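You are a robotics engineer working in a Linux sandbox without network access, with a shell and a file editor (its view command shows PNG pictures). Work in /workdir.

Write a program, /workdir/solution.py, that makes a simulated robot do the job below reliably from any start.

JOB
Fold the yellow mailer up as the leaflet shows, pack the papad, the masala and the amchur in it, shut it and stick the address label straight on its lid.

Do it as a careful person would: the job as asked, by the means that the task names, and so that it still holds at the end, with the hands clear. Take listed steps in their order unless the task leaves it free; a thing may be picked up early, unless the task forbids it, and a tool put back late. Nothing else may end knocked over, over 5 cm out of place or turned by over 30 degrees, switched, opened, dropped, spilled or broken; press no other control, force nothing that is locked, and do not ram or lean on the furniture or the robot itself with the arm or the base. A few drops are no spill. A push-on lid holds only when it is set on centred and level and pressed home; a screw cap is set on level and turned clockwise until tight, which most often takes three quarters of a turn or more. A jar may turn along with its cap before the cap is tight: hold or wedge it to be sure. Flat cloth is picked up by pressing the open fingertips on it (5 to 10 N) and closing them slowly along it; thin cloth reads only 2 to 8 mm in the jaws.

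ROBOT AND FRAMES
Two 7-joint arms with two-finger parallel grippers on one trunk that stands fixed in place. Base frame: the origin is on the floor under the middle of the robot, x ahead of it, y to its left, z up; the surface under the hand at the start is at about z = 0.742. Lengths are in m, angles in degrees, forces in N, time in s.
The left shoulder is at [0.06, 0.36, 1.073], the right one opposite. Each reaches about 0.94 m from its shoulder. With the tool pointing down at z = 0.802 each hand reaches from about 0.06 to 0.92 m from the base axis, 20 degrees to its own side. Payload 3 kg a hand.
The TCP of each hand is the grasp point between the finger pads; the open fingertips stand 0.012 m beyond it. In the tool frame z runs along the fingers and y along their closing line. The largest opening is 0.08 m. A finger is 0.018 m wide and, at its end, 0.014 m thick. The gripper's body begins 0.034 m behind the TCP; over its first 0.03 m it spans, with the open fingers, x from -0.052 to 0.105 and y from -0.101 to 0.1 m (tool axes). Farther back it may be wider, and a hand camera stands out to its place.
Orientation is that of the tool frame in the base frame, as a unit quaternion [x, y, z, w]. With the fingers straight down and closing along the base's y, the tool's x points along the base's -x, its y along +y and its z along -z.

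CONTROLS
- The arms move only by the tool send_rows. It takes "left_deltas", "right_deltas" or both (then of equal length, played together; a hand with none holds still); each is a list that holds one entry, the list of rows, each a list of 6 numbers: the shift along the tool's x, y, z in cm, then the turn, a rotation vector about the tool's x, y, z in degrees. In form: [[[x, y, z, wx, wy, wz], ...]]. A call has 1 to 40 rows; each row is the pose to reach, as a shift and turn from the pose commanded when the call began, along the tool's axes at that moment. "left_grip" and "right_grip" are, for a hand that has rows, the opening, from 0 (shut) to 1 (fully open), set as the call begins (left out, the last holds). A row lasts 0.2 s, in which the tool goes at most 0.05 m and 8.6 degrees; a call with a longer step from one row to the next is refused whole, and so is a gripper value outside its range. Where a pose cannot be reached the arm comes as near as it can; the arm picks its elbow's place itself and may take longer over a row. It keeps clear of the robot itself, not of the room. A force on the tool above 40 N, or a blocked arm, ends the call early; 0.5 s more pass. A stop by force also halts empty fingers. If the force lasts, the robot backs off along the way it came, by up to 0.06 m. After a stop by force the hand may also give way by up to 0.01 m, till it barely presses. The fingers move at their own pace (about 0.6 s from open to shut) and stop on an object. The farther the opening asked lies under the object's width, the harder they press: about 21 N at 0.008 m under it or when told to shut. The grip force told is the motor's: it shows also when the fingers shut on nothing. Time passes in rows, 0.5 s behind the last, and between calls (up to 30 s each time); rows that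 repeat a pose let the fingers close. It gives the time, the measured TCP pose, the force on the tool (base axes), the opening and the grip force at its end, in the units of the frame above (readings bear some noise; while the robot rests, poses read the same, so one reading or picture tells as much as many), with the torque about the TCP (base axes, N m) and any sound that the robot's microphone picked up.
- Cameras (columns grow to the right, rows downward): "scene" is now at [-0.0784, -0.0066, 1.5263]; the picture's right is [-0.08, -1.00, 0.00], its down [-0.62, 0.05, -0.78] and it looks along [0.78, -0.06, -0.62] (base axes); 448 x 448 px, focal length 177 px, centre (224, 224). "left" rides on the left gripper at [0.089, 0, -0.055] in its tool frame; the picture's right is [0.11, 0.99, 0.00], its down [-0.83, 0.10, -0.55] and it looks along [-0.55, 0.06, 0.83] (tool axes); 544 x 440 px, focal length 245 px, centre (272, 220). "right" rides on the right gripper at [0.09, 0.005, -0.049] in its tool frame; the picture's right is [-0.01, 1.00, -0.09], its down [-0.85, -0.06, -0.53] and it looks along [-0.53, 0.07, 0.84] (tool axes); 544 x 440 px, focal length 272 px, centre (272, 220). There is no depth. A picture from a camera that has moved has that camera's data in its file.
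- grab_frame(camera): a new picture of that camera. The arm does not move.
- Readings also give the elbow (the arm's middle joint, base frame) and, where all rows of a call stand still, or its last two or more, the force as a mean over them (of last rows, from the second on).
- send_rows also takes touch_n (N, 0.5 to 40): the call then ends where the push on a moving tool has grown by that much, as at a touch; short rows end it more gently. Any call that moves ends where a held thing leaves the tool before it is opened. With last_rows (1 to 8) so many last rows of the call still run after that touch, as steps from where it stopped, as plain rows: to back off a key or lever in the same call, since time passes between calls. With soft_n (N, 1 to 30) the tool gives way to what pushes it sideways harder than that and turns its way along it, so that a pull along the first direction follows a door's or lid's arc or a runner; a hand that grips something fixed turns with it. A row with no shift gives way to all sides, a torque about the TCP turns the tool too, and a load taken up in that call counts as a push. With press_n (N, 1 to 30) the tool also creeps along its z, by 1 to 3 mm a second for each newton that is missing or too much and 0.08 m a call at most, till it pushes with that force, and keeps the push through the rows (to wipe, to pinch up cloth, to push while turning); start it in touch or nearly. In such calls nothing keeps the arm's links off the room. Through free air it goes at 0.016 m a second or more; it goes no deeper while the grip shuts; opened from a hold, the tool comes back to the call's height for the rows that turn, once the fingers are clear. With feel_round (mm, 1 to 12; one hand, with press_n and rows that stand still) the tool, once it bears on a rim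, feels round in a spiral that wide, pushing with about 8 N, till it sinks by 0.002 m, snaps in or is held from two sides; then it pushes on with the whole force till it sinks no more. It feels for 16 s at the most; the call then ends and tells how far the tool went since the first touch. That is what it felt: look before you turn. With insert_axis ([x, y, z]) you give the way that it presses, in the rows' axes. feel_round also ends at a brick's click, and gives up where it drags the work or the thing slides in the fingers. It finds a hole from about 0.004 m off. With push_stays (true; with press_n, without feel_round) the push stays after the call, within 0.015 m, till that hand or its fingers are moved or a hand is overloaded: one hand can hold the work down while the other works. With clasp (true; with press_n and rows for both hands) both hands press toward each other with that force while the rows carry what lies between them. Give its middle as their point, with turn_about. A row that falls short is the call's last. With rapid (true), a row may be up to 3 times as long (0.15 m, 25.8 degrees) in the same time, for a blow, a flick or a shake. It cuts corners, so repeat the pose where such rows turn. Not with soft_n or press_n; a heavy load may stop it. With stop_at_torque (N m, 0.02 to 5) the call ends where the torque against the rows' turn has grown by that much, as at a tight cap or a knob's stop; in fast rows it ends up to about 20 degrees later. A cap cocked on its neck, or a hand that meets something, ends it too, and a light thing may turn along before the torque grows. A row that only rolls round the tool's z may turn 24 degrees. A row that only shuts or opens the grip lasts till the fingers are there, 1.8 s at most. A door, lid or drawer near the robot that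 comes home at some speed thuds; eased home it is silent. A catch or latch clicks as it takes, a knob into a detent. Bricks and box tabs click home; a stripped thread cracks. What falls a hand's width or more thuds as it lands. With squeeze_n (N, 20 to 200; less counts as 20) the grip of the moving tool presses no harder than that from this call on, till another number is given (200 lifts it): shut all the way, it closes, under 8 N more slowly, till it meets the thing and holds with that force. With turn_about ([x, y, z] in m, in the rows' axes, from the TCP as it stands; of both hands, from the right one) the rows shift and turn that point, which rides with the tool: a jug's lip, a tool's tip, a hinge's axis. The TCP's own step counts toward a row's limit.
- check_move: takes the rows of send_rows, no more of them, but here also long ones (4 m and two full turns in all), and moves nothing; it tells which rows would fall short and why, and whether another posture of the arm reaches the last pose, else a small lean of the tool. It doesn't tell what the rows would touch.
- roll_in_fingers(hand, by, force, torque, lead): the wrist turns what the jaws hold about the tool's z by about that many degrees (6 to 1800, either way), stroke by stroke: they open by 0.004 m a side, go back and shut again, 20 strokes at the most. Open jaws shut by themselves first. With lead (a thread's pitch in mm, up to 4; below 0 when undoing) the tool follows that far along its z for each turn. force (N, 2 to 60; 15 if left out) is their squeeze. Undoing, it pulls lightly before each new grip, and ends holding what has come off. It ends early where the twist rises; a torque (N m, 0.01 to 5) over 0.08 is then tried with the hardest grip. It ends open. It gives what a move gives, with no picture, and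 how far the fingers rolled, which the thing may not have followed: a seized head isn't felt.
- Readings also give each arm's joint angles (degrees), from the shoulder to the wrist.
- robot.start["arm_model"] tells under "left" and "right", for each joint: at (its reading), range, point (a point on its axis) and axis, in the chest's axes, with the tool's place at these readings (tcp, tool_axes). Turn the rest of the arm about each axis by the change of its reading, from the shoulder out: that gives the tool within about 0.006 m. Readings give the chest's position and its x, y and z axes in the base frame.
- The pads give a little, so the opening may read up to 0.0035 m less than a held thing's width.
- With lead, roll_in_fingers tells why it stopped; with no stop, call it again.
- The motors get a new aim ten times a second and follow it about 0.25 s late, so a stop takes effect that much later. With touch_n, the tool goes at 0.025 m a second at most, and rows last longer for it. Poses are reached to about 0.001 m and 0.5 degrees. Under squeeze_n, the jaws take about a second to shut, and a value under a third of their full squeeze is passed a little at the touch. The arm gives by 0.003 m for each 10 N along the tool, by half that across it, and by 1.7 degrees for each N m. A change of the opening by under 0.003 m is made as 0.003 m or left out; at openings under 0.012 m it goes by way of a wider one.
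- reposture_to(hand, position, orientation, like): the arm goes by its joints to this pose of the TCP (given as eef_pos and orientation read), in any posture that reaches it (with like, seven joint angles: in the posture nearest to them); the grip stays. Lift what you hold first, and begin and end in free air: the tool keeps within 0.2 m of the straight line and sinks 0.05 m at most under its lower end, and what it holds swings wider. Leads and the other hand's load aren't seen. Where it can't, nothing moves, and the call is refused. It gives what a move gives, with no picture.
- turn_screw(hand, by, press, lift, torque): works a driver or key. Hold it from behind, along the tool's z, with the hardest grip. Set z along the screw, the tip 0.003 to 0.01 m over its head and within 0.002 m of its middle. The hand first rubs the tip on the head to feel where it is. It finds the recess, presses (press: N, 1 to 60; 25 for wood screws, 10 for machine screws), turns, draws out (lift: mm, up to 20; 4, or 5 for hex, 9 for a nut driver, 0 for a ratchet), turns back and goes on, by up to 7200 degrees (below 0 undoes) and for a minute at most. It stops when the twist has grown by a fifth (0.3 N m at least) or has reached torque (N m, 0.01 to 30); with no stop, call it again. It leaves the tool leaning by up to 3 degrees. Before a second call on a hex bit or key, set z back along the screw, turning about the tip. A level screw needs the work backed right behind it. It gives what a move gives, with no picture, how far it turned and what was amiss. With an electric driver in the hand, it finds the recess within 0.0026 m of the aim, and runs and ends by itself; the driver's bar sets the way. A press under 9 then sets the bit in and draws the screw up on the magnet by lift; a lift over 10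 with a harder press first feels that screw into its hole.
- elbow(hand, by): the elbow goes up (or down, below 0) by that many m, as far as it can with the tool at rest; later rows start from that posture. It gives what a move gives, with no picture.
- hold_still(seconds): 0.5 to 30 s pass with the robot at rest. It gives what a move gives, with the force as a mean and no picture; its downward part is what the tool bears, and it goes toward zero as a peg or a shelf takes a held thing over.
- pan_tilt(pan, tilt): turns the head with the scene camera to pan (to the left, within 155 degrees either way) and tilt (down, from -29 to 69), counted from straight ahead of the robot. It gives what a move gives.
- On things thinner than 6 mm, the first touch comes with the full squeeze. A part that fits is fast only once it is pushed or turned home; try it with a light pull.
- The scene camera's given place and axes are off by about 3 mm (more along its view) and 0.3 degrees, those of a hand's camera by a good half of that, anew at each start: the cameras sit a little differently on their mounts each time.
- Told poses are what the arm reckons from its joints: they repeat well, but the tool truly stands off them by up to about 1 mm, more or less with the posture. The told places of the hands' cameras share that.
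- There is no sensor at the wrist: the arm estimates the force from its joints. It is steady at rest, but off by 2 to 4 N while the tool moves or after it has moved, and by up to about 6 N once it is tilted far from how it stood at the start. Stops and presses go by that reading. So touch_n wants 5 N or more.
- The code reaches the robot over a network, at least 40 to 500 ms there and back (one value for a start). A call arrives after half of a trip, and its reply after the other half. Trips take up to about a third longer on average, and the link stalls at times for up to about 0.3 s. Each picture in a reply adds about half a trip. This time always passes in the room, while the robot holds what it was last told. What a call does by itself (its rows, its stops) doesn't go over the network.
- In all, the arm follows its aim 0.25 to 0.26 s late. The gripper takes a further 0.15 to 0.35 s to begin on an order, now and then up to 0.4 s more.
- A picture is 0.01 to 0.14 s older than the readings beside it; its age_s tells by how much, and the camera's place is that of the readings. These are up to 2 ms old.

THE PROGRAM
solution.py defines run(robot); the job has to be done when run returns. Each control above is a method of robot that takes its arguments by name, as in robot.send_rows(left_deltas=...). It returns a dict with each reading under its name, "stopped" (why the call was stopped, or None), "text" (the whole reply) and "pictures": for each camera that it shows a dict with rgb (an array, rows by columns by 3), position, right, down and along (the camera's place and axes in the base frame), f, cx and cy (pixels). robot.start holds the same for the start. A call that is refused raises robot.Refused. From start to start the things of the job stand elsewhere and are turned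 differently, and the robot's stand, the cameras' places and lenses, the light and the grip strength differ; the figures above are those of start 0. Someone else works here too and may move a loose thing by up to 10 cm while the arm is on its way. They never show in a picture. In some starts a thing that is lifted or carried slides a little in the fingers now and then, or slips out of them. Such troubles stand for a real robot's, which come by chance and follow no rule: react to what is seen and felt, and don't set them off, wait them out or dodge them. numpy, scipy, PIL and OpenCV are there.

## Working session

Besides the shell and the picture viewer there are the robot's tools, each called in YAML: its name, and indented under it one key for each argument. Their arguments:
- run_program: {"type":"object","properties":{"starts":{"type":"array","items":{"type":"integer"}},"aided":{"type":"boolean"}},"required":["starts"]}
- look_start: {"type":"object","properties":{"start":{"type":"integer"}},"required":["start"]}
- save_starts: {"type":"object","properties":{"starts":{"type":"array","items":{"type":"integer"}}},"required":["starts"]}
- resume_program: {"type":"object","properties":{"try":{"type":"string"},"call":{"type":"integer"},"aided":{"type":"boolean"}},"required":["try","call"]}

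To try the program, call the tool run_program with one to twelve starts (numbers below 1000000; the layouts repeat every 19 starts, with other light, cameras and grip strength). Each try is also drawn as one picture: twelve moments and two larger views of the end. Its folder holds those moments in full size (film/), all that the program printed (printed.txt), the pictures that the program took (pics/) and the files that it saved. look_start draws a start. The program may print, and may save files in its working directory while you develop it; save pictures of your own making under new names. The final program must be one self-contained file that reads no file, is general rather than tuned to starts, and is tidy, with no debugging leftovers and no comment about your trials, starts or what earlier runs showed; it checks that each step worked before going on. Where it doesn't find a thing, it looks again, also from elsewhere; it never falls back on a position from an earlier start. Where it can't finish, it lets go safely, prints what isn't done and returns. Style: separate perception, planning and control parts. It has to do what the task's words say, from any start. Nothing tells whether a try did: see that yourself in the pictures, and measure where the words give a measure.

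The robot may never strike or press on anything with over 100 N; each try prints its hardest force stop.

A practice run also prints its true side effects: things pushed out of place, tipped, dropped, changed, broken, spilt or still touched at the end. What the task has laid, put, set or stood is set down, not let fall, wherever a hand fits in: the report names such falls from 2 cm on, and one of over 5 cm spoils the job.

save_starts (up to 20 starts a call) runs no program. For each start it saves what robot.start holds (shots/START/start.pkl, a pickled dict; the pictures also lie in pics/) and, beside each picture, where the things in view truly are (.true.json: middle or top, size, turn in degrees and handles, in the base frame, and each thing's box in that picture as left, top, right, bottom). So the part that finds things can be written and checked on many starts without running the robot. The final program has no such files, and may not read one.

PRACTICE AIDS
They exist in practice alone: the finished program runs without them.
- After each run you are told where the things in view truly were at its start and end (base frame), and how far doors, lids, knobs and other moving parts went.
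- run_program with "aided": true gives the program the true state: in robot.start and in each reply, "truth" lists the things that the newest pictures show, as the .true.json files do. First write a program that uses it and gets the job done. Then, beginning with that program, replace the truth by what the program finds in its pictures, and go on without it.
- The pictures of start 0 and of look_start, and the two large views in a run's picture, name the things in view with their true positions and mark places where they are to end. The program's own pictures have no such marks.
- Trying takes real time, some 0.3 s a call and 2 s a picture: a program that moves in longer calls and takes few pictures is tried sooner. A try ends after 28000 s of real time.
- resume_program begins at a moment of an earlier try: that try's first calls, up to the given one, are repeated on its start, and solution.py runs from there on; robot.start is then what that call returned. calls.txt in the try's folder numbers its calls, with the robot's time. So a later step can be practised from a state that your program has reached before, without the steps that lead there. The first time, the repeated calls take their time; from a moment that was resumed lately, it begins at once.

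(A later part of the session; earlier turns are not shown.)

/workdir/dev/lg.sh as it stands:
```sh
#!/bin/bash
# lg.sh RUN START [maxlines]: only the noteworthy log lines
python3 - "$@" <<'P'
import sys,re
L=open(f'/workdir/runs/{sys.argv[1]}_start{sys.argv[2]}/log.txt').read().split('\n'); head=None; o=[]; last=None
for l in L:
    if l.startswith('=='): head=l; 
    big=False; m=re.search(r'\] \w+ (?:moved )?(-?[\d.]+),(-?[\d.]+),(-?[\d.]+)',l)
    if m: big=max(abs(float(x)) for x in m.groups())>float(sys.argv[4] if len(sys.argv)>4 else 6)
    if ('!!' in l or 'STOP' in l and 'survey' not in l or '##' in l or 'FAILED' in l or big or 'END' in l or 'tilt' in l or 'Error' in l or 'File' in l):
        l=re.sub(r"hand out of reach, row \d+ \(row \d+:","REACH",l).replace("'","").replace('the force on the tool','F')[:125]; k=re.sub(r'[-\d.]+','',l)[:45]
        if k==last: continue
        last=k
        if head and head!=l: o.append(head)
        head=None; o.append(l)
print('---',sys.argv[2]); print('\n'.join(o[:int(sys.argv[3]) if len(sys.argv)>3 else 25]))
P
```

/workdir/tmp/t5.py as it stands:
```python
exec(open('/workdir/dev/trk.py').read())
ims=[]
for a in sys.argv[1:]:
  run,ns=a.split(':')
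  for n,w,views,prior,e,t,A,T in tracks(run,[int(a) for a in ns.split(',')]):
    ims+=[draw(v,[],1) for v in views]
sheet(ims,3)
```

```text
truly, at the end (base frame, m): address label middle [0.541, 0.017, 0.806], turned -76.0 degrees; yellow mailer left wall top middle [0.513, 0.119, 0.806], turned to 85.1 degrees (shut 90.0, open 0.0); yellow mailer right wall top middle [0.554, -0.046, 0.807], turned to 80.3 degrees (shut 90.0, open 0.0); yellow mailer left lid wing middle [0.517, 0.11, 0.78], turned to 92.3 degrees (shut 90.0, open 0.0); yellow mailer left outer wall middle [0.513, 0.122, 0.775], turned to 89.6 degrees (shut 90.0, open 0.0); yellow mailer right lid wing middle [0.553, -0.037, 0.78], turned to 92.4 degrees (shut 90.0, open 0.0); yellow mailer left inner wall middle [0.514, 0.115, 0.776], turned to 94.2 degrees (shut 90.0, open 0.0); yellow mailer right outer wall middle [0.555, -0.049, 0.775], turned to 89.6 degrees (shut 90.0, open 0.0); yellow mailer right inner wall middle [0.553, -0.042, 0.776], turned to 99.0 degrees (shut 90.0, open 0.0); yellow mailer lid middle [0.534, 0.037, 0.804], turned to 91.5 degrees (shut 90.0, open 0.0); yellow mailer front wall middle [0.48, 0.024, 0.774], turned to 89.4 degrees (shut 90.0, open 0.0); yellow mailer tuck flap middle [0.483, 0.024, 0.773], turned to 88.1 degrees (shut 90.0, open 0.0); yellow mailer back wall middle [0.586, 0.049, 0.775], turned to 91.0 degrees (shut 90.0, open 0.0); label feeder middle [0.769, -0.372, 0.779], turned -104.0 degrees
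truly, parts that move: yellow mailer right lid wing turns from 90 (shut) to 0 (open) degrees: 0 at the start, 0 to 156.3 on the way, 92.4 at the end; yellow mailer right back ear turns from 90 (shut) to 0 (open) degrees: 0 at the start, -6.7 to 134.1 on the way, 89.5 at the end; yellow mailer left inner wall turns from 90 (shut) to 0 (open) degrees: -0 at the start, -0.1 to 131.1 on the way, 94.2 at the end; yellow mailer left wall top turns from 90 (shut) to 0 (open) degrees: -0 at the start, -0 to 85.2 on the way, 85.1 at the end; yellow mailer right wall top turns from 90 (shut) to 0 (open) degrees: -0 at the start, -0.2 to 80.4 on the way, 80.3 at the end; yellow mailer right outer wall turns from 90 (shut) to 0 (open) degrees: -0 at the start, -1.2 to 90.5 on the way, 89.6 at the end; yellow mailer lid turns from 90 (shut) to 0 (open) degrees: -0 at the start, -0 to 91.5 on the way, 91.5 at the end; yellow mailer right inner wall turns from 90 (shut) to 0 (open) degrees: -0 at the start, -0 to 126.5 on the way, 99 at the end

start 43: the program ran to its end; ended at 432 s after 208 calls; force stops 2, the hardest at 40 N; side effects: none; picture: runs/074_start43/film.png
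truly, at the start (base frame, m): yellow mailer middle [0.464, -0.139, 0.745], turned -114.0 degrees; papad middle [0.498, 0.193, 0.752], turned -143.0 degrees; yellow mailer inside top [0.468, -0.141, 0.747], turned -114.0 degrees; masala middle [0.576, 0.148, 0.753], turned -70.0 degrees; amchur middle [0.711, 0.032, 0.754], turned 131.0 degrees; address label middle [0.599, -0.498, 0.819], turned -63.0 degrees; yellow mailer right back ear middle [0.491, -0.28, 0.745], turned to 0.0 degrees (shut 90.0, open 0.0); yellow mailer right lid wing middle [0.571, -0.304, 0.745], turned to 0.0 degrees (shut 90.0, open 0.0); yellow mailer back wall middle [0.54, -0.173, 0.745], turned to -0.0 degrees (shut 90.0, open 0.0); yellow mailer right outer wall middle [0.413, -0.255, 0.745], turned to -0.0 degrees (shut 90.0, open 0.0); yellow mailer lid middle [0.615, -0.206, 0.745], turned to -0.0 degrees (shut 90.0, open 0.0); yellow mailer right wall top middle [0.399, -0.284, 0.745], turned to 0.0 degrees (shut 90.0, open 0.0); yellow mailer right inner wall middle [0.387, -0.313, 0.745], turned to 0.0 degrees (shut 90.0, open 0.0); yellow mailer tuck flap middle [0.686, -0.238, 0.745], turned to -0.0 degrees (shut 90.0, open 0.0); yellow mailer right front ear middle [0.341, -0.214, 0.745], turned to -0.0 degrees (shut 90.0, open 0.0); label feeder middle [0.64, -0.477, 0.781], turned -63.0 degrees
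truly, at the end (base frame, m): yellow mailer middle [0.527, -0.002, 0.757], turned -75.0 degrees; papad middle [0.742, 0.241, 0.752], turned 169.0 degrees; yellow mailer inside top [0.531, -0.001, 0.757], turned -75.0 degrees; masala middle [0.634, 0.247, 0.753], turned -101.0 degrees; amchur middle [0.813, 0.151, 0.754], turned 124.0 degrees; address label middle [0.599, -0.498, 0.819], turned -63.0 degrees; yellow mailer left front ear middle [0.446, 0.098, 0.795], turned to -1.0 degrees (shut 90.0, open 0.0); yellow mailer right front ear middle [0.508, -0.129, 0.795], turned to -1.0 degrees (shut 90.0, open 0.0); yellow mailer left inner wall middle [0.477, 0.182, 0.757], turned to -0.0 degrees (shut 90.0, open 0.0); yellow mailer left wall top middle [0.485, 0.151, 0.757], turned to 0.1 degrees (shut 90.0, open 0.0); yellow mailer right inner wall middle [0.577, -0.185, 0.757], turned to -0.0 degrees (shut 90.0, open 0.0); yellow mailer right wall top middle [0.569, -0.155, 0.757], turned to 0.0 degrees (shut 90.0, open 0.0); yellow mailer left outer wall middle [0.494, 0.12, 0.757], turned to 0.1 degrees (shut 90.0, open 0.0); yellow mailer right outer wall middle [0.56, -0.124, 0.757], turned to 0.0 degrees (shut 90.0, open 0.0); yellow mailer front wall middle [0.478, -0.015, 0.796], turned to 82.8 degrees (shut 90.0, open 0.0); yellow mailer left back ear middle [0.574, 0.133, 0.746], turned to -0.0 degrees (shut 90.0, open 0.0)
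truly, parts that move: yellow mailer right back ear turns from 90 (shut) to 0 (open) degrees: 0 at the start, 0 to 0 on the way, 0 at the end; yellow mailer right lid wing turns from 90 (shut) to 0 (open) degrees: 0 at the start, 0 to 0 on the way, 0 at the end; yellow mailer back wall turns from 90 (shut) to 0 (open) degrees: -0 at the start, -0 to 32.4 on the way, 11.5 at the end; yellow mailer right outer wall turns from 90 (shut) to 0 (open) degrees: -0 at the start, -0 to 0.2 on the way, 0 at the end; yellow mailer lid turns from 90 (shut) to 0 (open) degrees: -0 at the start, -1.9 to 12.9 on the way, -0 at the end; yellow mailer right wall top turns from 90 (shut) to 0 (open) degrees: 0 at the start, 0 to 0 on the way, 0 at the end; yellow mailer right inner wall turns from 90 (shut) to 0 (open) degrees: 0 at the start, 0 to 0 on the way, -0 at the end; yellow mailer tuck flap turns from 90 (shut) to 0 (open) degrees: -0 at the start, -0 to -0 on the way, -0 at the end

start 44: the program ran to its end; ended at 976 s after 517 calls; force stops 0; side effects: none; picture: runs/074_start44/film.png
truly, at the start (base frame, m): yellow mailer middle [0.46, 0.011, 0.733], turned -69.0 degrees; papad middle [0.34, 0.372, 0.741], turned -91.0 degrees; yellow mailer inside top [0.464, 0.012, 0.734], turned -69.0 degrees; masala middle [0.564, 0.322, 0.742], turned 120.0 degrees; amchur middle [0.515, 0.475, 0.742], turned -163.0 degrees; address label middle [0.7, -0.266, 0.807], turned -93.0 degrees; yellow mailer right outer wall middle [0.505, -0.105, 0.733], turned to -0.0 degrees (shut 90.0, open 0.0); yellow mailer right front ear middle [0.428, -0.124, 0.733], turned to -0.0 degrees (shut 90.0, open 0.0); yellow mailer right wall top middle [0.517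, -0.136, 0.733], turned to -0.0 degrees (shut 90.0, open 0.0); yellow mailer right back ear middle [0.575, -0.066, 0.733], turned to 0.0 degrees (shut 90.0, open 0.0); yellow mailer front wall middle [0.385, -0.018, 0.733], turned to 0.0 degrees (shut 90.0, open 0.0); yellow mailer back wall middle [0.536, 0.04, 0.733], turned to -0.0 degrees (shut 90.0, open 0.0); yellow mailer right inner wall middle [0.529, -0.166, 0.733], turned to -0.0 degrees (shut 90.0, open 0.0); yellow mailer right lid wing middle [0.647, -0.029, 0.733], turned to 0.0 degrees (shut 90.0, open 0.0); yellow mailer lid middle [0.609, 0.069, 0.733], turned to -0.0 degrees (shut 90.0, open 0.0); yellow mailer left outer wall middle [0.415, 0.127, 0.733], turned to -0.0 degrees (shut 90.0, open 0.0)
truly, at the end (base frame, m): address label middle [0.474, -0.083, 0.792], turned -77.0 degrees; yellow mailer left wall top middle [0.442, 0.027, 0.793], turned to 82.7 degrees (shut 90.0, open 0.0); yellow mailer right wall top middle [0.487, -0.15, 0.792], turned to 93.4 degrees (shut 90.0, open 0.0); yellow mailer left lid wing middle [0.445, 0.019, 0.769], turned to 90.4 degrees (shut 90.0, open 0.0); yellow mailer left outer wall middle [0.441, 0.031, 0.763], turned to 89.6 degrees (shut 90.0, open 0.0); yellow mailer right lid wing middle [0.486, -0.142, 0.769], turned to 89.0 degrees (shut 90.0, open 0.0); yellow mailer left inner wall middle [0.443, 0.024, 0.764], turned to 96.5 degrees (shut 90.0, open 0.0); yellow mailer right outer wall middle [0.487, -0.153, 0.763], turned to 89.6 degrees (shut 90.0, open 0.0); yellow mailer right inner wall middle [0.486, -0.147, 0.763], turned to 85.9 degrees (shut 90.0, open 0.0); yellow mailer lid middle [0.465, -0.061, 0.79], turned to 91.5 degrees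 (shut 90.0, open 0.0); yellow mailer front wall middle [0.415, -0.074, 0.762], turned to 89.4 degrees (shut 90.0, open 0.0); yellow mailer tuck flap middle [0.418, -0.073, 0.762], turned to 88.1 degrees (shut 90.0, open 0.0); yellow mailer back wall middle [0.513, -0.049, 0.763], turned to 91.1 degrees (shut 90.0, open 0.0); label feeder middle [0.746, -0.268, 0.769], turned -93.0 degrees
truly, parts that move: yellow mailer right outer wall turns from 90 (shut) to 0 (open) degrees: -0 at the start, -1.5 to 90.5 on the way, 89.6 at the end; yellow mailer right front ear turns from 90 (shut) to 0 (open) degrees: -0 at the start, -13.8 to 138.5 on the way, 89.4 at the end; yellow mailer right wall top turns from 90 (shut) to 0 (open) degrees: -0 at the start, -0.2 to 95 on the way, 93.4 at the end; yellow mailer right back ear turns from 90 (shut) to 0 (open) degrees: 0 at the start, -6.7 to 134.7 on the way, 89.4 at the end; yellow mailer front wall turns from 90 (shut) to 0 (open) degrees: 0 at the start, 0 to 141.4 on the way, 89.4 at the end; yellow mailer back wall turns from 90 (shut) to 0 (open) degrees: -0 at the start, -0 to 91.3 on the way, 91.1 at the end; yellow mailer right inner wall turns from 90 (shut) to 0 (open) degrees: -0 at the start, -0 to 127.6 on the way, 85.9 at the end; yellow mailer right lid wing turns from 90 (shut) to 0 (open) degrees: 0 at the start, 0 to 151.6 on the way, 89 at the end

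start 46: the program ran to its end; ended at 999 s after 558 calls; force stops 0; side effects: none; picture: runs/074_start46/film.png
truly, at the start (base frame, m): yellow mailer middle [0.551, 0.026, 0.733], turned -74.0 degrees; papad middle [0.637, 0.237, 0.741], turned -68.0 degrees; yellow mailer inside top [0.555, 0.027, 0.735], turned -74.0 degrees; masala middle [0.648, 0.404, 0.742], turned 126.0 degrees; amchur middle [0.548, 0.358, 0.742], turned -1.0 degrees; address label middle [0.659, -0.322, 0.807], turned -44.0 degrees; yellow mailer right front ear middle [0.503, -0.095, 0.733], turned to -0.0 degrees (shut 90.0, open 0.0); yellow mailer right outer wall middle [0.582, -0.08, 0.733], turned to -0.0 degrees (shut 90.0, open 0.0); yellow mailer right wall top middle [0.591, -0.109, 0.733], turned to -0.0 degrees (shut 90.0, open 0.0); yellow mailer right inner wall middle [0.599, -0.138, 0.733], turned to -0.0 degrees (shut 90.0, open 0.0); yellow mailer front wall middle [0.473, 0.003, 0.733], turned to 0.0 degrees (shut 90.0, open 0.0); yellow mailer right back ear middle [0.657, -0.049, 0.733], turned to 0.0 degrees (shut 90.0, open 0.0); yellow mailer left inner wall middle [0.502, 0.19, 0.733], turned to -0.0 degrees (shut 90.0, open 0.0); yellow mailer back wall middle [0.629, 0.049, 0.733], turned to -0.0 degrees (shut 90.0, open 0.0); yellow mailer left wall top middle [0.511, 0.161, 0.733], turned to -0.0 degrees (shut 90.0, open 0.0); yellow mailer left back ear middle [0.599, 0.146, 0.733], turned to 0.0 degrees (shut 90.0, open 0.0)
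truly, at the end (base frame, m): address label middle [0.516, 0.081, 0.788], turned -84.0 degrees; yellow mailer left wall top middle [0.504, 0.181, 0.789], turned to 78.5 degrees (shut 90.0, open 0.0); yellow mailer right wall top middle [0.516, 0.023, 0.788], turned to 94.1 degrees (shut 90.0, open 0.0); yellow mailer left lid wing middle [0.506, 0.172, 0.766], turned to 91.5 degrees (shut 90.0, open 0.0); yellow mailer left outer wall middle [0.504, 0.184, 0.761], turned to 89.6 degrees (shut 90.0, open 0.0); yellow mailer left inner wall middle [0.504, 0.177, 0.763], turned to 100.6 degrees (shut 90.0, open 0.0); yellow mailer right lid wing middle [0.517, 0.032, 0.766], turned to 91.3 degrees (shut 90.0, open 0.0); yellow mailer right outer wall middle [0.516, 0.02, 0.761], turned to 89.5 degrees (shut 90.0, open 0.0); yellow mailer right inner wall middle [0.516, 0.027, 0.761], turned to 85.1 degrees (shut 90.0, open 0.0); yellow mailer lid middle [0.511, 0.102, 0.786], turned to 91.5 degrees (shut 90.0, open 0.0); yellow mailer front wall middle [0.456, 0.098, 0.761], turned to 89.4 degrees (shut 90.0, open 0.0); yellow mailer tuck flap middle [0.459, 0.098, 0.76], turned to 88.0 degrees (shut 90.0, open 0.0); yellow mailer back wall middle [0.563, 0.106, 0.761], turned to 91.0 degrees (shut 90.0, open 0.0); label feeder middle [0.691, -0.289, 0.769], turned -44.0 degrees
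truly, parts that move: yellow mailer right front ear turns from 90 (shut) to 0 (open) degrees: -0 at the start, -9.2 to 138.7 on the way, 89.5 at the end; yellow mailer right outer wall turns from 90 (shut) to 0 (open) degrees: -0 at the start, -1 to 90.4 on the way, 89.5 at the end; yellow mailer right wall top turns from 90 (shut) to 0 (open) degrees: -0 at the start, -0.2 to 99.1 on the way, 94.1 at the end; yellow mailer right inner wall turns from 90 (shut) to 0 (open) degrees: -0 at the start, -0 to 110.5 on the way, 85.1 at the end; yellow mailer front wall turns from 90 (shut) to 0 (open) degrees: 0 at the start, 0 to 139.1 on the way, 89.4 at the end; yellow mailer right back ear turns from 90 (shut) to 0 (open) degrees: 0 at the start, -6.1 to 136.4 on the way, 89.5 at the end; yellow mailer left inner wall turns from 90 (shut) to 0 (open) degrees: -0 at the start, -0 to 130.8 on the way, 100.6 at the end; yellow mailer back wall turns from 90 (shut) to 0 (open) degrees: -0 at the start, -0 to 91.4 on the way, 91 at the end

start 50: the program ran to its end; ended at 938 s after 522 calls; force stops 0; side effects: none; picture: runs/074_start50/film.png
truly, at the start (base frame, m): yellow mailer middle [0.499, 0.002, 0.74], turned -89.0 degrees; papad middle [0.479, 0.264, 0.748], turned 58.0 degrees; yellow mailer inside top [0.503, 0.002, 0.742], turned -89.0 degrees; masala middle [0.614, 0.383, 0.749], turned -118.0 degrees; amchur middle [0.48, 0.42, 0.749], turned 93.0 degrees; address label middle [0.695, -0.302, 0.814], turned -103.0 degrees; yellow mailer right outer wall middle [0.502, -0.12, 0.74], turned to -0.0 degrees (shut 90.0, open 0.0); yellow mailer right wall top middle [0.503, -0.15, 0.74], turned to -0.0 degrees (shut 90.0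, open 0.0); yellow mailer right inner wall middle [0.504, -0.18, 0.74], turned to 0.0 degrees (shut 90.0, open 0.0); yellow mailer right back ear middle [0.579, -0.11, 0.74], turned to 0.0 degrees (shut 90.0, open 0.0); yellow mailer right front ear middle [0.425, -0.114, 0.74], turned to -0.0 degrees (shut 90.0, open 0.0); yellow mailer right lid wing middle [0.657, -0.097, 0.74], turned to 0.0 degrees (shut 90.0, open 0.0); yellow mailer back wall middle [0.578, 0.004, 0.74], turned to -0.0 degrees (shut 90.0, open 0.0); yellow mailer front wall middle [0.422, 0.0, 0.74], turned to 0.0 degrees (shut 90.0, open 0.0); yellow mailer lid middle [0.654, 0.006, 0.74], turned to -0.0 degrees (shut 90.0, open 0.0); yellow mailer left inner wall middle [0.495, 0.183, 0.74], turned to -0.0 degrees (shut 90.0, open 0.0)
truly, at the end (base frame, m): address label middle [0.484, -0.06, 0.793], turned -81.0 degrees; yellow mailer left wall top middle [0.465, 0.052, 0.795], turned to 81.4 degrees (shut 90.0, open 0.0); yellow mailer right wall top middle [0.495, -0.129, 0.794], turned to 94.6 degrees (shut 90.0, open 0.0); yellow mailer left lid wing middle [0.467, 0.045, 0.772], turned to 88.9 degrees (shut 90.0, open 0.0); yellow mailer right lid wing middle [0.495, -0.121, 0.772], turned to 89.1 degrees (shut 90.0, open 0.0); yellow mailer left outer wall middle [0.464, 0.056, 0.767], turned to 89.5 degrees (shut 90.0, open 0.0); yellow mailer left inner wall middle [0.466, 0.049, 0.769], turned to 97.7 degrees (shut 90.0, open 0.0); yellow mailer right outer wall middle [0.496, -0.132, 0.767], turned to 89.5 degrees (shut 90.0, open 0.0); yellow mailer right inner wall middle [0.495, -0.125, 0.767], turned to 84.6 degrees (shut 90.0, open 0.0); yellow mailer lid middle [0.481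, -0.038, 0.792], turned to 91.5 degrees (shut 90.0, open 0.0); yellow mailer front wall middle [0.429, -0.047, 0.767], turned to 89.3 degrees (shut 90.0, open 0.0); yellow mailer tuck flap middle [0.432, -0.046, 0.766], turned to 88.0 degrees (shut 90.0, open 0.0); yellow mailer back wall middle [0.53, -0.03, 0.767], turned to 91.1 degrees (shut 90.0, open 0.0); label feeder middle [0.739, -0.312, 0.776], turned -103.0 degrees
truly, parts that move: yellow mailer right outer wall turns from 90 (shut) to 0 (open) degrees: -0 at the start, -1.4 to 90.5 on the way, 89.5 at the end; yellow mailer right wall top turns from 90 (shut) to 0 (open) degrees: -0 at the start, -0.2 to 98.2 on the way, 94.6 at the end; yellow mailer right inner wall turns from 90 (shut) to 0 (open) degrees: 0 at the start, 0 to 109.6 on the way, 84.6 at the end; yellow mailer right back ear turns from 90 (shut) to 0 (open) degrees: 0 at the start, -6.8 to 138 on the way, 89.4 at the end; yellow mailer right front ear turns from 90 (shut) to 0 (open) degrees: -0 at the start, -10.5 to 138.6 on the way, 89.4 at the end; yellow mailer right lid wing turns from 90 (shut) to 0 (open) degrees: 0 at the start, 0 to 150.4 on the way, 89.1 at the end; yellow mailer back wall turns from 90 (shut) to 0 (open) degrees: -0 at the start, -0 to 91.4 on the way, 91.1 at the end; yellow mailer front wall turns from 90 (shut) to 0 (open) degrees: 0 at the start, 0 to 139.7 on the way, 89.3 at the end

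start 54: the program ran to its end; ended at 1035 s after 524 calls; force stops 0; side effects: none; picture: runs/074_start54/film.png
truly, at the start (base frame, m): yellow mailer middle [0.62, 0.014, 0.743], turned -120.0 degrees; papad middle [0.606, 0.406, 0.75], turned 152.0 degrees; yellow mailer inside top [0.624, 0.012, 0.745], turned -120.0 degrees; masala middle [0.721, 0.282, 0.751], turned 67.0 degrees; amchur middle [0.557, 0.223, 0.752], turned 109.0 degrees; address label middle [0.732, -0.323, 0.817], turned -100.0 degrees; yellow mailer right inner wall middle [0.532, -0.137, 0.743], turned to -0.0 degrees (shut 90.0, open 0.0); yellow mailer right wall top middle [0.548, -0.109, 0.743], turned to -0.0 degrees (shut 90.0, open 0.0); yellow mailer right back ear middle [0.64, -0.116, 0.743], turned to 0.0 degrees (shut 90.0, open 0.0); yellow mailer right outer wall middle [0.564, -0.081, 0.743], turned to -0.0 degrees (shut 90.0, open 0.0); yellow mailer right lid wing middle [0.72, -0.15, 0.743], turned to 0.0 degrees (shut 90.0, open 0.0); yellow mailer right front ear middle [0.496, -0.032, 0.743], turned to -0.0 degrees (shut 90.0, open 0.0); yellow mailer back wall middle [0.694, -0.029, 0.743], turned to -0.0 degrees (shut 90.0, open 0.0); yellow mailer lid middle [0.766, -0.071, 0.743], turned to -0.0 degrees (shut 90.0, open 0.0); yellow mailer front wall middle [0.547, 0.057, 0.743], turned to 0.0 degrees (shut 90.0, open 0.0); label feeder middle [0.777, -0.331, 0.779], turned -100.0 degrees
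truly, at the end (base frame, m): address label middle [0.601, 0.039, 0.801], turned -77.0 degrees; yellow mailer right wall top middle [0.615, -0.02, 0.802], turned to 80.8 degrees (shut 90.0, open 0.0); yellow mailer left wall top middle [0.579, 0.134, 0.801], turned to 85.7 degrees (shut 90.0, open 0.0); yellow mailer right outer wall middle [0.616, -0.023, 0.772], turned to 89.6 degrees (shut 90.0, open 0.0); yellow mailer right lid wing middle [0.614, -0.011, 0.778], turned to 92.6 degrees (shut 90.0, open 0.0); yellow mailer left lid wing middle [0.583, 0.126, 0.778], turned to 91.2 degrees (shut 90.0, open 0.0); yellow mailer left outer wall middle [0.579, 0.137, 0.772], turned to 89.5 degrees (shut 90.0, open 0.0); yellow mailer right inner wall middle [0.614, -0.016, 0.774], turned to 98.4 degrees (shut 90.0, open 0.0); yellow mailer left inner wall middle [0.58, 0.13, 0.773], turned to 93.5 degrees (shut 90.0, open 0.0); yellow mailer lid middle [0.598, 0.057, 0.799], turned to 91.5 degrees (shut 90.0, open 0.0); yellow mailer front wall middle [0.542, 0.044, 0.772], turned to 89.4 degrees (shut 90.0, open 0.0); yellow mailer tuck flap middle [0.545, 0.045, 0.771], turned to 88.0 degrees (shut 90.0, open 0.0); yellow mailer back wall middle [0.651, 0.069, 0.772], turned to 90.9 degrees (shut 90.0, open 0.0); label feeder middle [0.777, -0.331, 0.779], turned -100.0 degrees; mailer leaflet middle [0.993, -0.057, 0.874], turned -90.0 degrees
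truly, parts that move: yellow mailer right inner wall turns from 90 (shut) to 0 (open) degrees: -0 at the start, -0 to 129.7 on the way, 98.4 at the end; yellow mailer right wall top turns from 90 (shut) to 0 (open) degrees: -0 at the start, -0.1 to 81 on the way, 80.8 at the end; yellow mailer right back ear turns from 90 (shut) to 0 (open) degrees: 0 at the start, -6.3 to 137.6 on the way, 89.5 at the end; yellow mailer right outer wall turns from 90 (shut) to 0 (open) degrees: -0 at the start, -0.7 to 90.5 on the way, 89.6 at the end; yellow mailer right lid wing turns from 90 (shut) to 0 (open) degrees: 0 at the start, 0 to 156 on the way, 92.6 at the end; yellow mailer right front ear turns from 90 (shut) to 0 (open) degrees: -0 at the start, -14.3 to 140 on the way, 89.5 at the end; yellow mailer back wall turns from 90 (shut) to 0 (open) degrees: -0 at the start, -0 to 91.3 on the way, 90.9 at the end; yellow mailer lid turns from 90 (shut) to 0 (open) degrees: -0 at the start, -0 to 91.5 on the way, 91.5 at the end

start 56: the program ran to its end; ended at 1088 s after 564 calls; force stops 0; side effects: none; picture: runs/074_start56/film.png
truly, at the start (base frame, m): yellow mailer middle [0.598, -0.146, 0.749], turned -167.0 degrees; papad middle [0.704, 0.206, 0.756], turned -25.0 degrees; yellow mailer inside top [0.599, -0.15, 0.751], turned -167.0 degrees; masala middle [0.504, 0.01, 0.757], turned 159.0 degrees; amchur middle [0.587, 0.18, 0.758], turned 114.0 degrees; address label middle [0.419, -0.544, 0.823], turned -79.0 degrees; yellow mailer right lid wing middle [0.546, -0.32, 0.749], turned to 0.0 degrees (shut 90.0, open 0.0); yellow mailer tuck flap middle [0.651, -0.372, 0.749], turned to -0.0 degrees (shut 90.0, open 0.0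); yellow mailer lid middle [0.634, -0.3, 0.749], turned to -0.0 degrees (shut 90.0, open 0.0); yellow mailer right back ear middle [0.517, -0.245, 0.749], turned to 0.0 degrees (shut 90.0, open 0.0); label feeder middle [0.464, -0.536, 0.785], turned -79.0 degrees; yellow mailer back wall middle [0.616, -0.223, 0.749], turned to -0.0 degrees (shut 90.0, open 0.0); yellow mailer right outer wall middle [0.492, -0.17, 0.749], turned to -0.0 degrees (shut 90.0, open 0.0); yellow mailer right wall top middle [0.462, -0.177, 0.749], turned to -0.0 degrees (shut 90.0, open 0.0); yellow mailer left lid wing middle [0.722, -0.279, 0.749], turned to 0.0 degrees (shut 90.0, open 0.0); yellow mailer right inner wall middle [0.434, -0.184, 0.749], turned to -0.0 degrees (shut 90.0, open 0.0)
truly, at the end (base frame, m): address label middle [0.562, -0.045, 0.802], turned -76.0 degrees; yellow mailer right wall top middle [0.576, -0.102, 0.803], turned to 85.6 degrees (shut 90.0, open 0.0); yellow mailer left wall top middle [0.537, 0.051, 0.803], turned to 81.6 degrees (shut 90.0, open 0.0); yellow mailer right outer wall middle [0.577, -0.105, 0.776], turned to 89.5 degrees (shut 90.0, open 0.0); yellow mailer right lid wing middle [0.575, -0.093, 0.781], turned to 92.0 degrees (shut 90.0, open 0.0); yellow mailer left lid wing middle [0.541, 0.044, 0.781], turned to 90.1 degrees (shut 90.0, open 0.0); yellow mailer left outer wall middle [0.537, 0.054, 0.776], turned to 89.5 degrees (shut 90.0, open 0.0); yellow mailer right inner wall middle [0.575, -0.098, 0.777], turned to 93.6 degrees (shut 90.0, open 0.0); yellow mailer left inner wall middle [0.538, 0.048, 0.778], turned to 97.5 degrees (shut 90.0, open 0.0); yellow mailer lid middle [0.557, -0.025, 0.8], turned to 91.5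 degrees (shut 90.0, open 0.0); yellow mailer front wall middle [0.505, -0.039, 0.776], turned to 89.4 degrees (shut 90.0, open 0.0); yellow mailer tuck flap middle [0.508, -0.038, 0.775], turned to 88.0 degrees (shut 90.0, open 0.0); yellow mailer back wall middle [0.608, -0.013, 0.776], turned to 91.1 degrees (shut 90.0, open 0.0); mailer leaflet middle [0.902, -0.264, 0.88], turned -106.0 degrees; label feeder middle [0.464, -0.536, 0.785], turned -79.0 degrees
truly, parts that move: yellow mailer right lid wing turns from 90 (shut) to 0 (open) degrees: 0 at the start, 0 to 154.5 on the way, 92 at the end; yellow mailer tuck flap turns from 90 (shut) to 0 (open) degrees: -0 at the start, -0 to 125.4 on the way, 88 at the end; yellow mailer lid turns from 90 (shut) to 0 (open) degrees: -0 at the start, -0 to 91.5 on the way, 91.5 at the end; yellow mailer right back ear turns from 90 (shut) to 0 (open) degrees: 0 at the start, -5.9 to 137 on the way, 89.4 at the end; yellow mailer back wall turns from 90 (shut) to 0 (open) degrees: -0 at the start, -0 to 91.4 on the way, 91.1 at the end; yellow mailer right outer wall turns from 90 (shut) to 0 (open) degrees: -0 at the start, -0.9 to 90.6 on the way, 89.5 at the end; yellow mailer right wall top turns from 90 (shut) to 0 (open) degrees: -0 at the start, -0.2 to 86 on the way, 85.6 at the end; yellow mailer left lid wing turns from 90 (shut) to 0 (open) degrees: 0 at the start, -1.4 to 154 on the way, 90.1 at the end
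```

```bash
cd /workdir; grep -A40 "== 18" runs/074_start4/log.txt | sed 's/ l[ri]=[0-9/]*//g; s/ r[ri]=[0-9/]*//g' | cut -c1-130; echo; grep -A25 "== 3" runs/074_start43/log.txt | cut -c1-130; dev/lg.sh 074 34 | grep -v heard | cut -c1-110
```

```text
== 18 @511 t=1108 tuck
[515] ready 0.2,-1.1,0.2 q0.66
[520] STOP ['tuck+7'] in row 12 (right hand): the held thing left the tool; the commanded
!! While trying to shut the lid: row 1 steps farther than a row can; nothing moved
[529] watch 0.2,0.3,-0.0 q0.67 fl=77/83
== 19 @529 t=1142 turn_box
== 20 @529 t=1142 take_label
[533] ready 0.3,-0.4,0.2 q0.61 fl=77/82
== 21 @549 t=1188 lay_label
!! While trying to lay the label on the lid: the mailer is not where it was
[565] lay_label -0.0,0.1,-0.3 q0.45
!! While trying to lay the label on the lid: the mailer has moved
[575] lay_label 1.0,0.4,0.3 q0.58
!! While trying to lay the label on the lid: the mailer has moved
FAILED lay the label on the lid

== 3 @94 t=181 fold_front
[100] ready -1.3,-0.3,-0.2 q0.83
  table -1.2
  edge -0.3
[113] fold_front -0.6,-0.9,-0.2 q0.94 fr=11/10
[122] fold_front -0.9,-0.4,-0.7 q0.72
[131] watch -1.8,0.0,0.4 q0.80 fr=82/82
== 4 @131 t=251 fold_back
[136] ready -1.6,0.3,0.6 q0.74
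  table -0.8
  edge 2.3
[145] STOP ['fold_back+8'] in row 17 (right hand): the force on the tool passed its limit at 4
!! While trying to fold up the back wall: stopped in row 17 (right hand): the force on the tool passed its limit at 40 N (the read
[146] STOP ['withdraw+6'] in row 3 (right hand): the force on the tool passed its limit at 40
[153] watch -1.5,-1.4,-0.3 q0.74 tilt 7 fr=83/93 ba=-0/-0 li=0/0
[157] ready -2.4,-4.4,-0.4 q0.62 tilt 7
  table -0.8
  edge 2.3
[172] fold_back -0.8,-0.4,0.3 q0.48 tilt 10 ba=10/-1
!! While trying to fold up the back wall: the back wall did not rise
[180] watch -2.1,-1.8,0.1 q0.69 tilt 10 fr=83/95 ba=-3/-3 li=3/3
[185] ready -3.3,-6.9,0.0 q0.54 tilt 10 rbe=0/4
  table -0.9
  edge 2.8
!! While trying to fold up the back wall: the mailer is not where it was
[208] watch -1.7,-1.5,-0.2 q0.66 tilt 12 fr=83/96 ba=-4/-4 li=5/5
--- 34
== 10 @275 t=544 roll_side
== 11 @315 t=604 roll_side
[344] STOP [clicks+3, lock+15] in row 10 (right hand): F passed its limit at 4
== 18 @515 t=938 tuck
[524] STOP [tuck+7] in row 7 (right hand): the held thing left the tool; the commanded 
== 20 @534 t=974 take_label
!! While trying to take the label: it found no way there; nothing moved
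[554] ## [withdraw+11] right REACH joint 5, 6 at its end (1 is at the shoulder); short by 0.009 m and 7.0 degr
== 23 @596 t=1073 END
```

```bash
cd /workdir && python3 dev/calls.py 074_43 137 150 lrj | cut -c1-220; python3 dev/calls.py 074_4 516 526 r | cut -c1-120; rm -f tmp/a.png; python3 tmp/t5.py 074_43:153 074_4:529; cat dev/trk.py
```

```text
L/2 97.5 W/2 54.5 H 58.2
137 fold_back+3 l:-200.0,150.1,99.7 F1,-1,-1 w0.0/21 j-45,47,62,117,-54,52,-10 r:230.3,-39.2,119.7 F-1,1,-1 w80.1/0 j-55,29,67,135,-43,41,-15 M-2,0 t0
138 press+1 l:-200.1,150.1,99.8 F1,-0,-1 w0.0/21 j-45,47,62,117,-54,52,-10 r:49.9,-12.3,6.5 F-1,2,-0 w80.1/0 j-10,45,41,118,-48,38,50 M-2,0 t0 f=83
139 press+2 l:-199.9,149.8,100.0 F0,-0,-1 w0.0/22 j-45,47,62,117,-54,52,-10 r:50.3,-11.7,2.7 F1,-4,15 w80.1/0 j-10,45,40,118,-48,38,51 M-2,0 t0
140 feel_table+2 l:-110.7,224.7,-0.8 F-2,-3,5 w0.0/21 j-21,66,49,87,-59,54,-11 r:50.1,-11.4,2.7 F1,-3,14 w80.1/0 j-10,45,40,118,-48,38,51 M-2,0 t0
141 feel_edge+4 l:-111.3,216.0,-0.4 F1,3,-1 w0.0/21 j-22,66,50,90,-60,53,-9 r:50.0,-11.4,2.7 F1,-4,15 w80.1/0 j-10,45,40,118,-48,38,50 M-2,0 t0
142 feel_edge+4 l:-112.6,214.9,-0.2 F-1,6,-2 w0.0/21 j-23,66,50,90,-60,53,-9 r:49.9,-11.5,2.7 F1,-4,15 w80.1/0 j-10,45,40,118,-48,38,50 M-2,0 t0
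143 pry+5 l:-112.4,184.6,89.7 F-0,6,-0 w0.0/21 j-29,54,57,100,-55,56,-7 r:49.9,-11.5,2.7 F1,-3,14 w80.1/0 j-10,45,40,118,-48,38,50 M-2,0 t0 b=28 llw=7 l=13
144 pry+7 l:-111.1,230.5,40.0 F0,-2,-2 w0.0/21 j-23,63,52,88,-57,57,-12 r:50.0,-11.2,2.7 F1,-3,14 w80.1/0 j-10,45,40,118,-48,38,50 M-2,0 t0 b=8 llw=-1 l=0
145 fold_back+8 l:-108.0,179.6,91.1 F-0,1,-1 w0.0/22 j-43,71,68,100,-44,53,-33 r:49.8,-11.2,4.2 F-2,-0,3 w79.8/0 j-10,45,40,118,-48,38,50 M-1,-1 t1 b=32 llw=3 l=9 STOP
146 withdraw+6 l:-107.3,178.4,110.1 F2,-0,0 w0.0/21 j-44,70,70,101,-43,54,-33 r:49.7,-11.2,2.9 F-2,2,1 w80.1/0 j-9,45,40,118,-48,38,50 M-2,0 t0 b=8 l=-2 STOP
147 withdraw+6 l:-107.6,178.8,228.9 F0,0,-2 w0.0/21 j-47,62,79,99,-36,64,-32 r:50.2,-10.8,122.7 F-3,-0,-0 w80.1/0 j-20,32,54,122,-35,47,42 M-2,0 t7
148 withdraw+11 l:-107.4,178.5,228.8 F1,0,-1 w0.0/21 j-47,62,79,99,-36,64,-32 r:181.0,-24.2,269.6 F-1,2,-0 w80.1/0 j-68,24,93,124,-28,65,-29 M-2,0 t7
149 withdraw+11 l:-179.3,-35.4,268.4 F-0,1,-0 w80.1/0 j-80,37,112,137,-35,68,14 r:181.0,-24.2,269.7 F-1,1,0 w80.1/0 j-68,24,93,124,-28,65,-29 M-2,0 t7
150 watch+6 l:-179.1,-35.3,268.6 F0,1,-0 w80.1/0 j-80,37,112,137,-35,68,14 r:181.1,-24.4,269.7 F-1,1,0 w80.1/0 j-68,24,93,124,-28,65,-29 M-2,0 t7
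L/2 96.5 W/2 54.5 H 64.5
516 tuck+2 r:0.3,34.4,178.1 F-1,1,1 w56.0/0 b=91 f=91 li=97 llw=92 lo=90 lt=82 l=8 rlw=89 rt=81 tf=77
517 tuck+4 r:-0.3,24.1,145.1 F0,1,5 w56.2/0 l=17 ri=98 tf=115
518 tuck+5 r:0.5,12.9,139.5 F0,1,4 w40.3/1 l=15 tf=118
519 tuck+6 r:0.0,-22.7,86.8 F2,-1,5 w41.1/3 l=63 tf=116
520 tuck+7 r:-0.4,-33.3,81.5 F0,-0,4 w39.8/0 M-0,-2 t0 l=75 tf=102 STOP
522 withdraw+6 r:0.2,-32.8,150.5 F0,1,0 w40.2/0 M1,-2 t0 l=42 tf=77
523 withdraw+6 r:0.3,-32.0,255.8 F1,-1,-1 w40.2/0 M1,-2 t0
524 withdraw+11 r:180.1,-31.2,268.3 F-1,-1,2 w80.0/0 M1,-2 t0 ro=90
525 withdraw+11 r:179.9,-31.2,268.3 F1,-1,3 w80.0/0 M1,-2 t0
526 watch+6 r:179.6,-31.1,268.2 F1,-1,3 w80.0/0 M1,-2 t0
exec(open('/workdir/dev/lib.py').read())
ANGLE={'front wall':'front','back wall':'back','lid':'lid','tuck flap':'flap'}
for h_ in HANDS: ANGLE.update({f'{h_} {a}':f'{h_}_{b}' for a,b in (('outer wall','outer'),('wall top','rim'),('inner wall','inner'),('front ear','front_ear'),('back ear','back_ear'),('lid wing','wing'))})
def short(k): return ''.join(w[0] for w in k.split('_')) if '_' in k else k[:2]
_s=start(0); ARMS={h:ArmModel(_s['arm_model'][h],_s['chest position']) for h in HANDS}
def tracks(run,only=None):
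    """yields (n, where, views, prior, expected, truth pose+angles, fresh angle names)"""
    d='/workdir/runs/'+run.replace('_','_start'); R=[json.loads(l) for l in open(d+'/raw.jsonl')]
    fs=sorted([f for f in glob.glob(d+'/pics/*.png') if '/000_' not in f],key=lambda f:int(os.path.basename(f).split('_')[0])); P=dict(zip([r['n'] for r in R if r['call']=='grab_frame'],fs))
    f=open(d+'/tracks.pkl','rb')
    while 1:
        try: n0,n1,prior,e,box,mounts=pickle.load(f)
        except EOFError: return
        if only and n1 not in only or n0+1 not in P: continue
        last=[r for r in R[:n0] if 'left_eef_pos' in r][-1]
        balls=np.vstack([hand_balls(pose_of(np.array(last[h+'_eef_pos']),Rotation.from_quat(last[h+'_orientation']).as_matrix(),0),last[h+'_gripper_width']) for h in HANDS]+[ARMS[h].balls(np.array(last[h+'_joint angles'])) for h in HANDS])
        views=[View(P[n][:-4].split('_')[-1],pic(P[n]),mounts[P[n][:-4].split('_')[-1]],balls) for n in range(n0+1,n1+1) if n in P]
        T={t['name'].replace('yellow mailer ',''):t for r in R[n0:n1] for t in r.get('truth',[])}; prior=Mailer(**prior); A={ANGLE[k]:T[k]['now'] for k in ANGLE if k in T}
        t=prior.but(**e).but(**A)
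        if 'yellow mailer' in T: m=T['yellow mailer']; t=t.but(x=m['centre'][0],y=m['centre'][1],yaw=m['yaw'])
        else:
            k=[k for k in ('front wall','back wall','left outer wall','right outer wall') if k in T]
            if k: dd=np.mean([np.array(T[q]['centre'])-t.slabs()[ANGLE[q]][0].mean(0) for q in k],0); t=t.but(x=t.x+dd[0],y=t.y+dd[1])
        yield n1,'/'.join(w.split('+')[0].replace('fold_','') for w in R[n0]['where'] if not w.startswith('track')),views,prior,e,t,A,T
```

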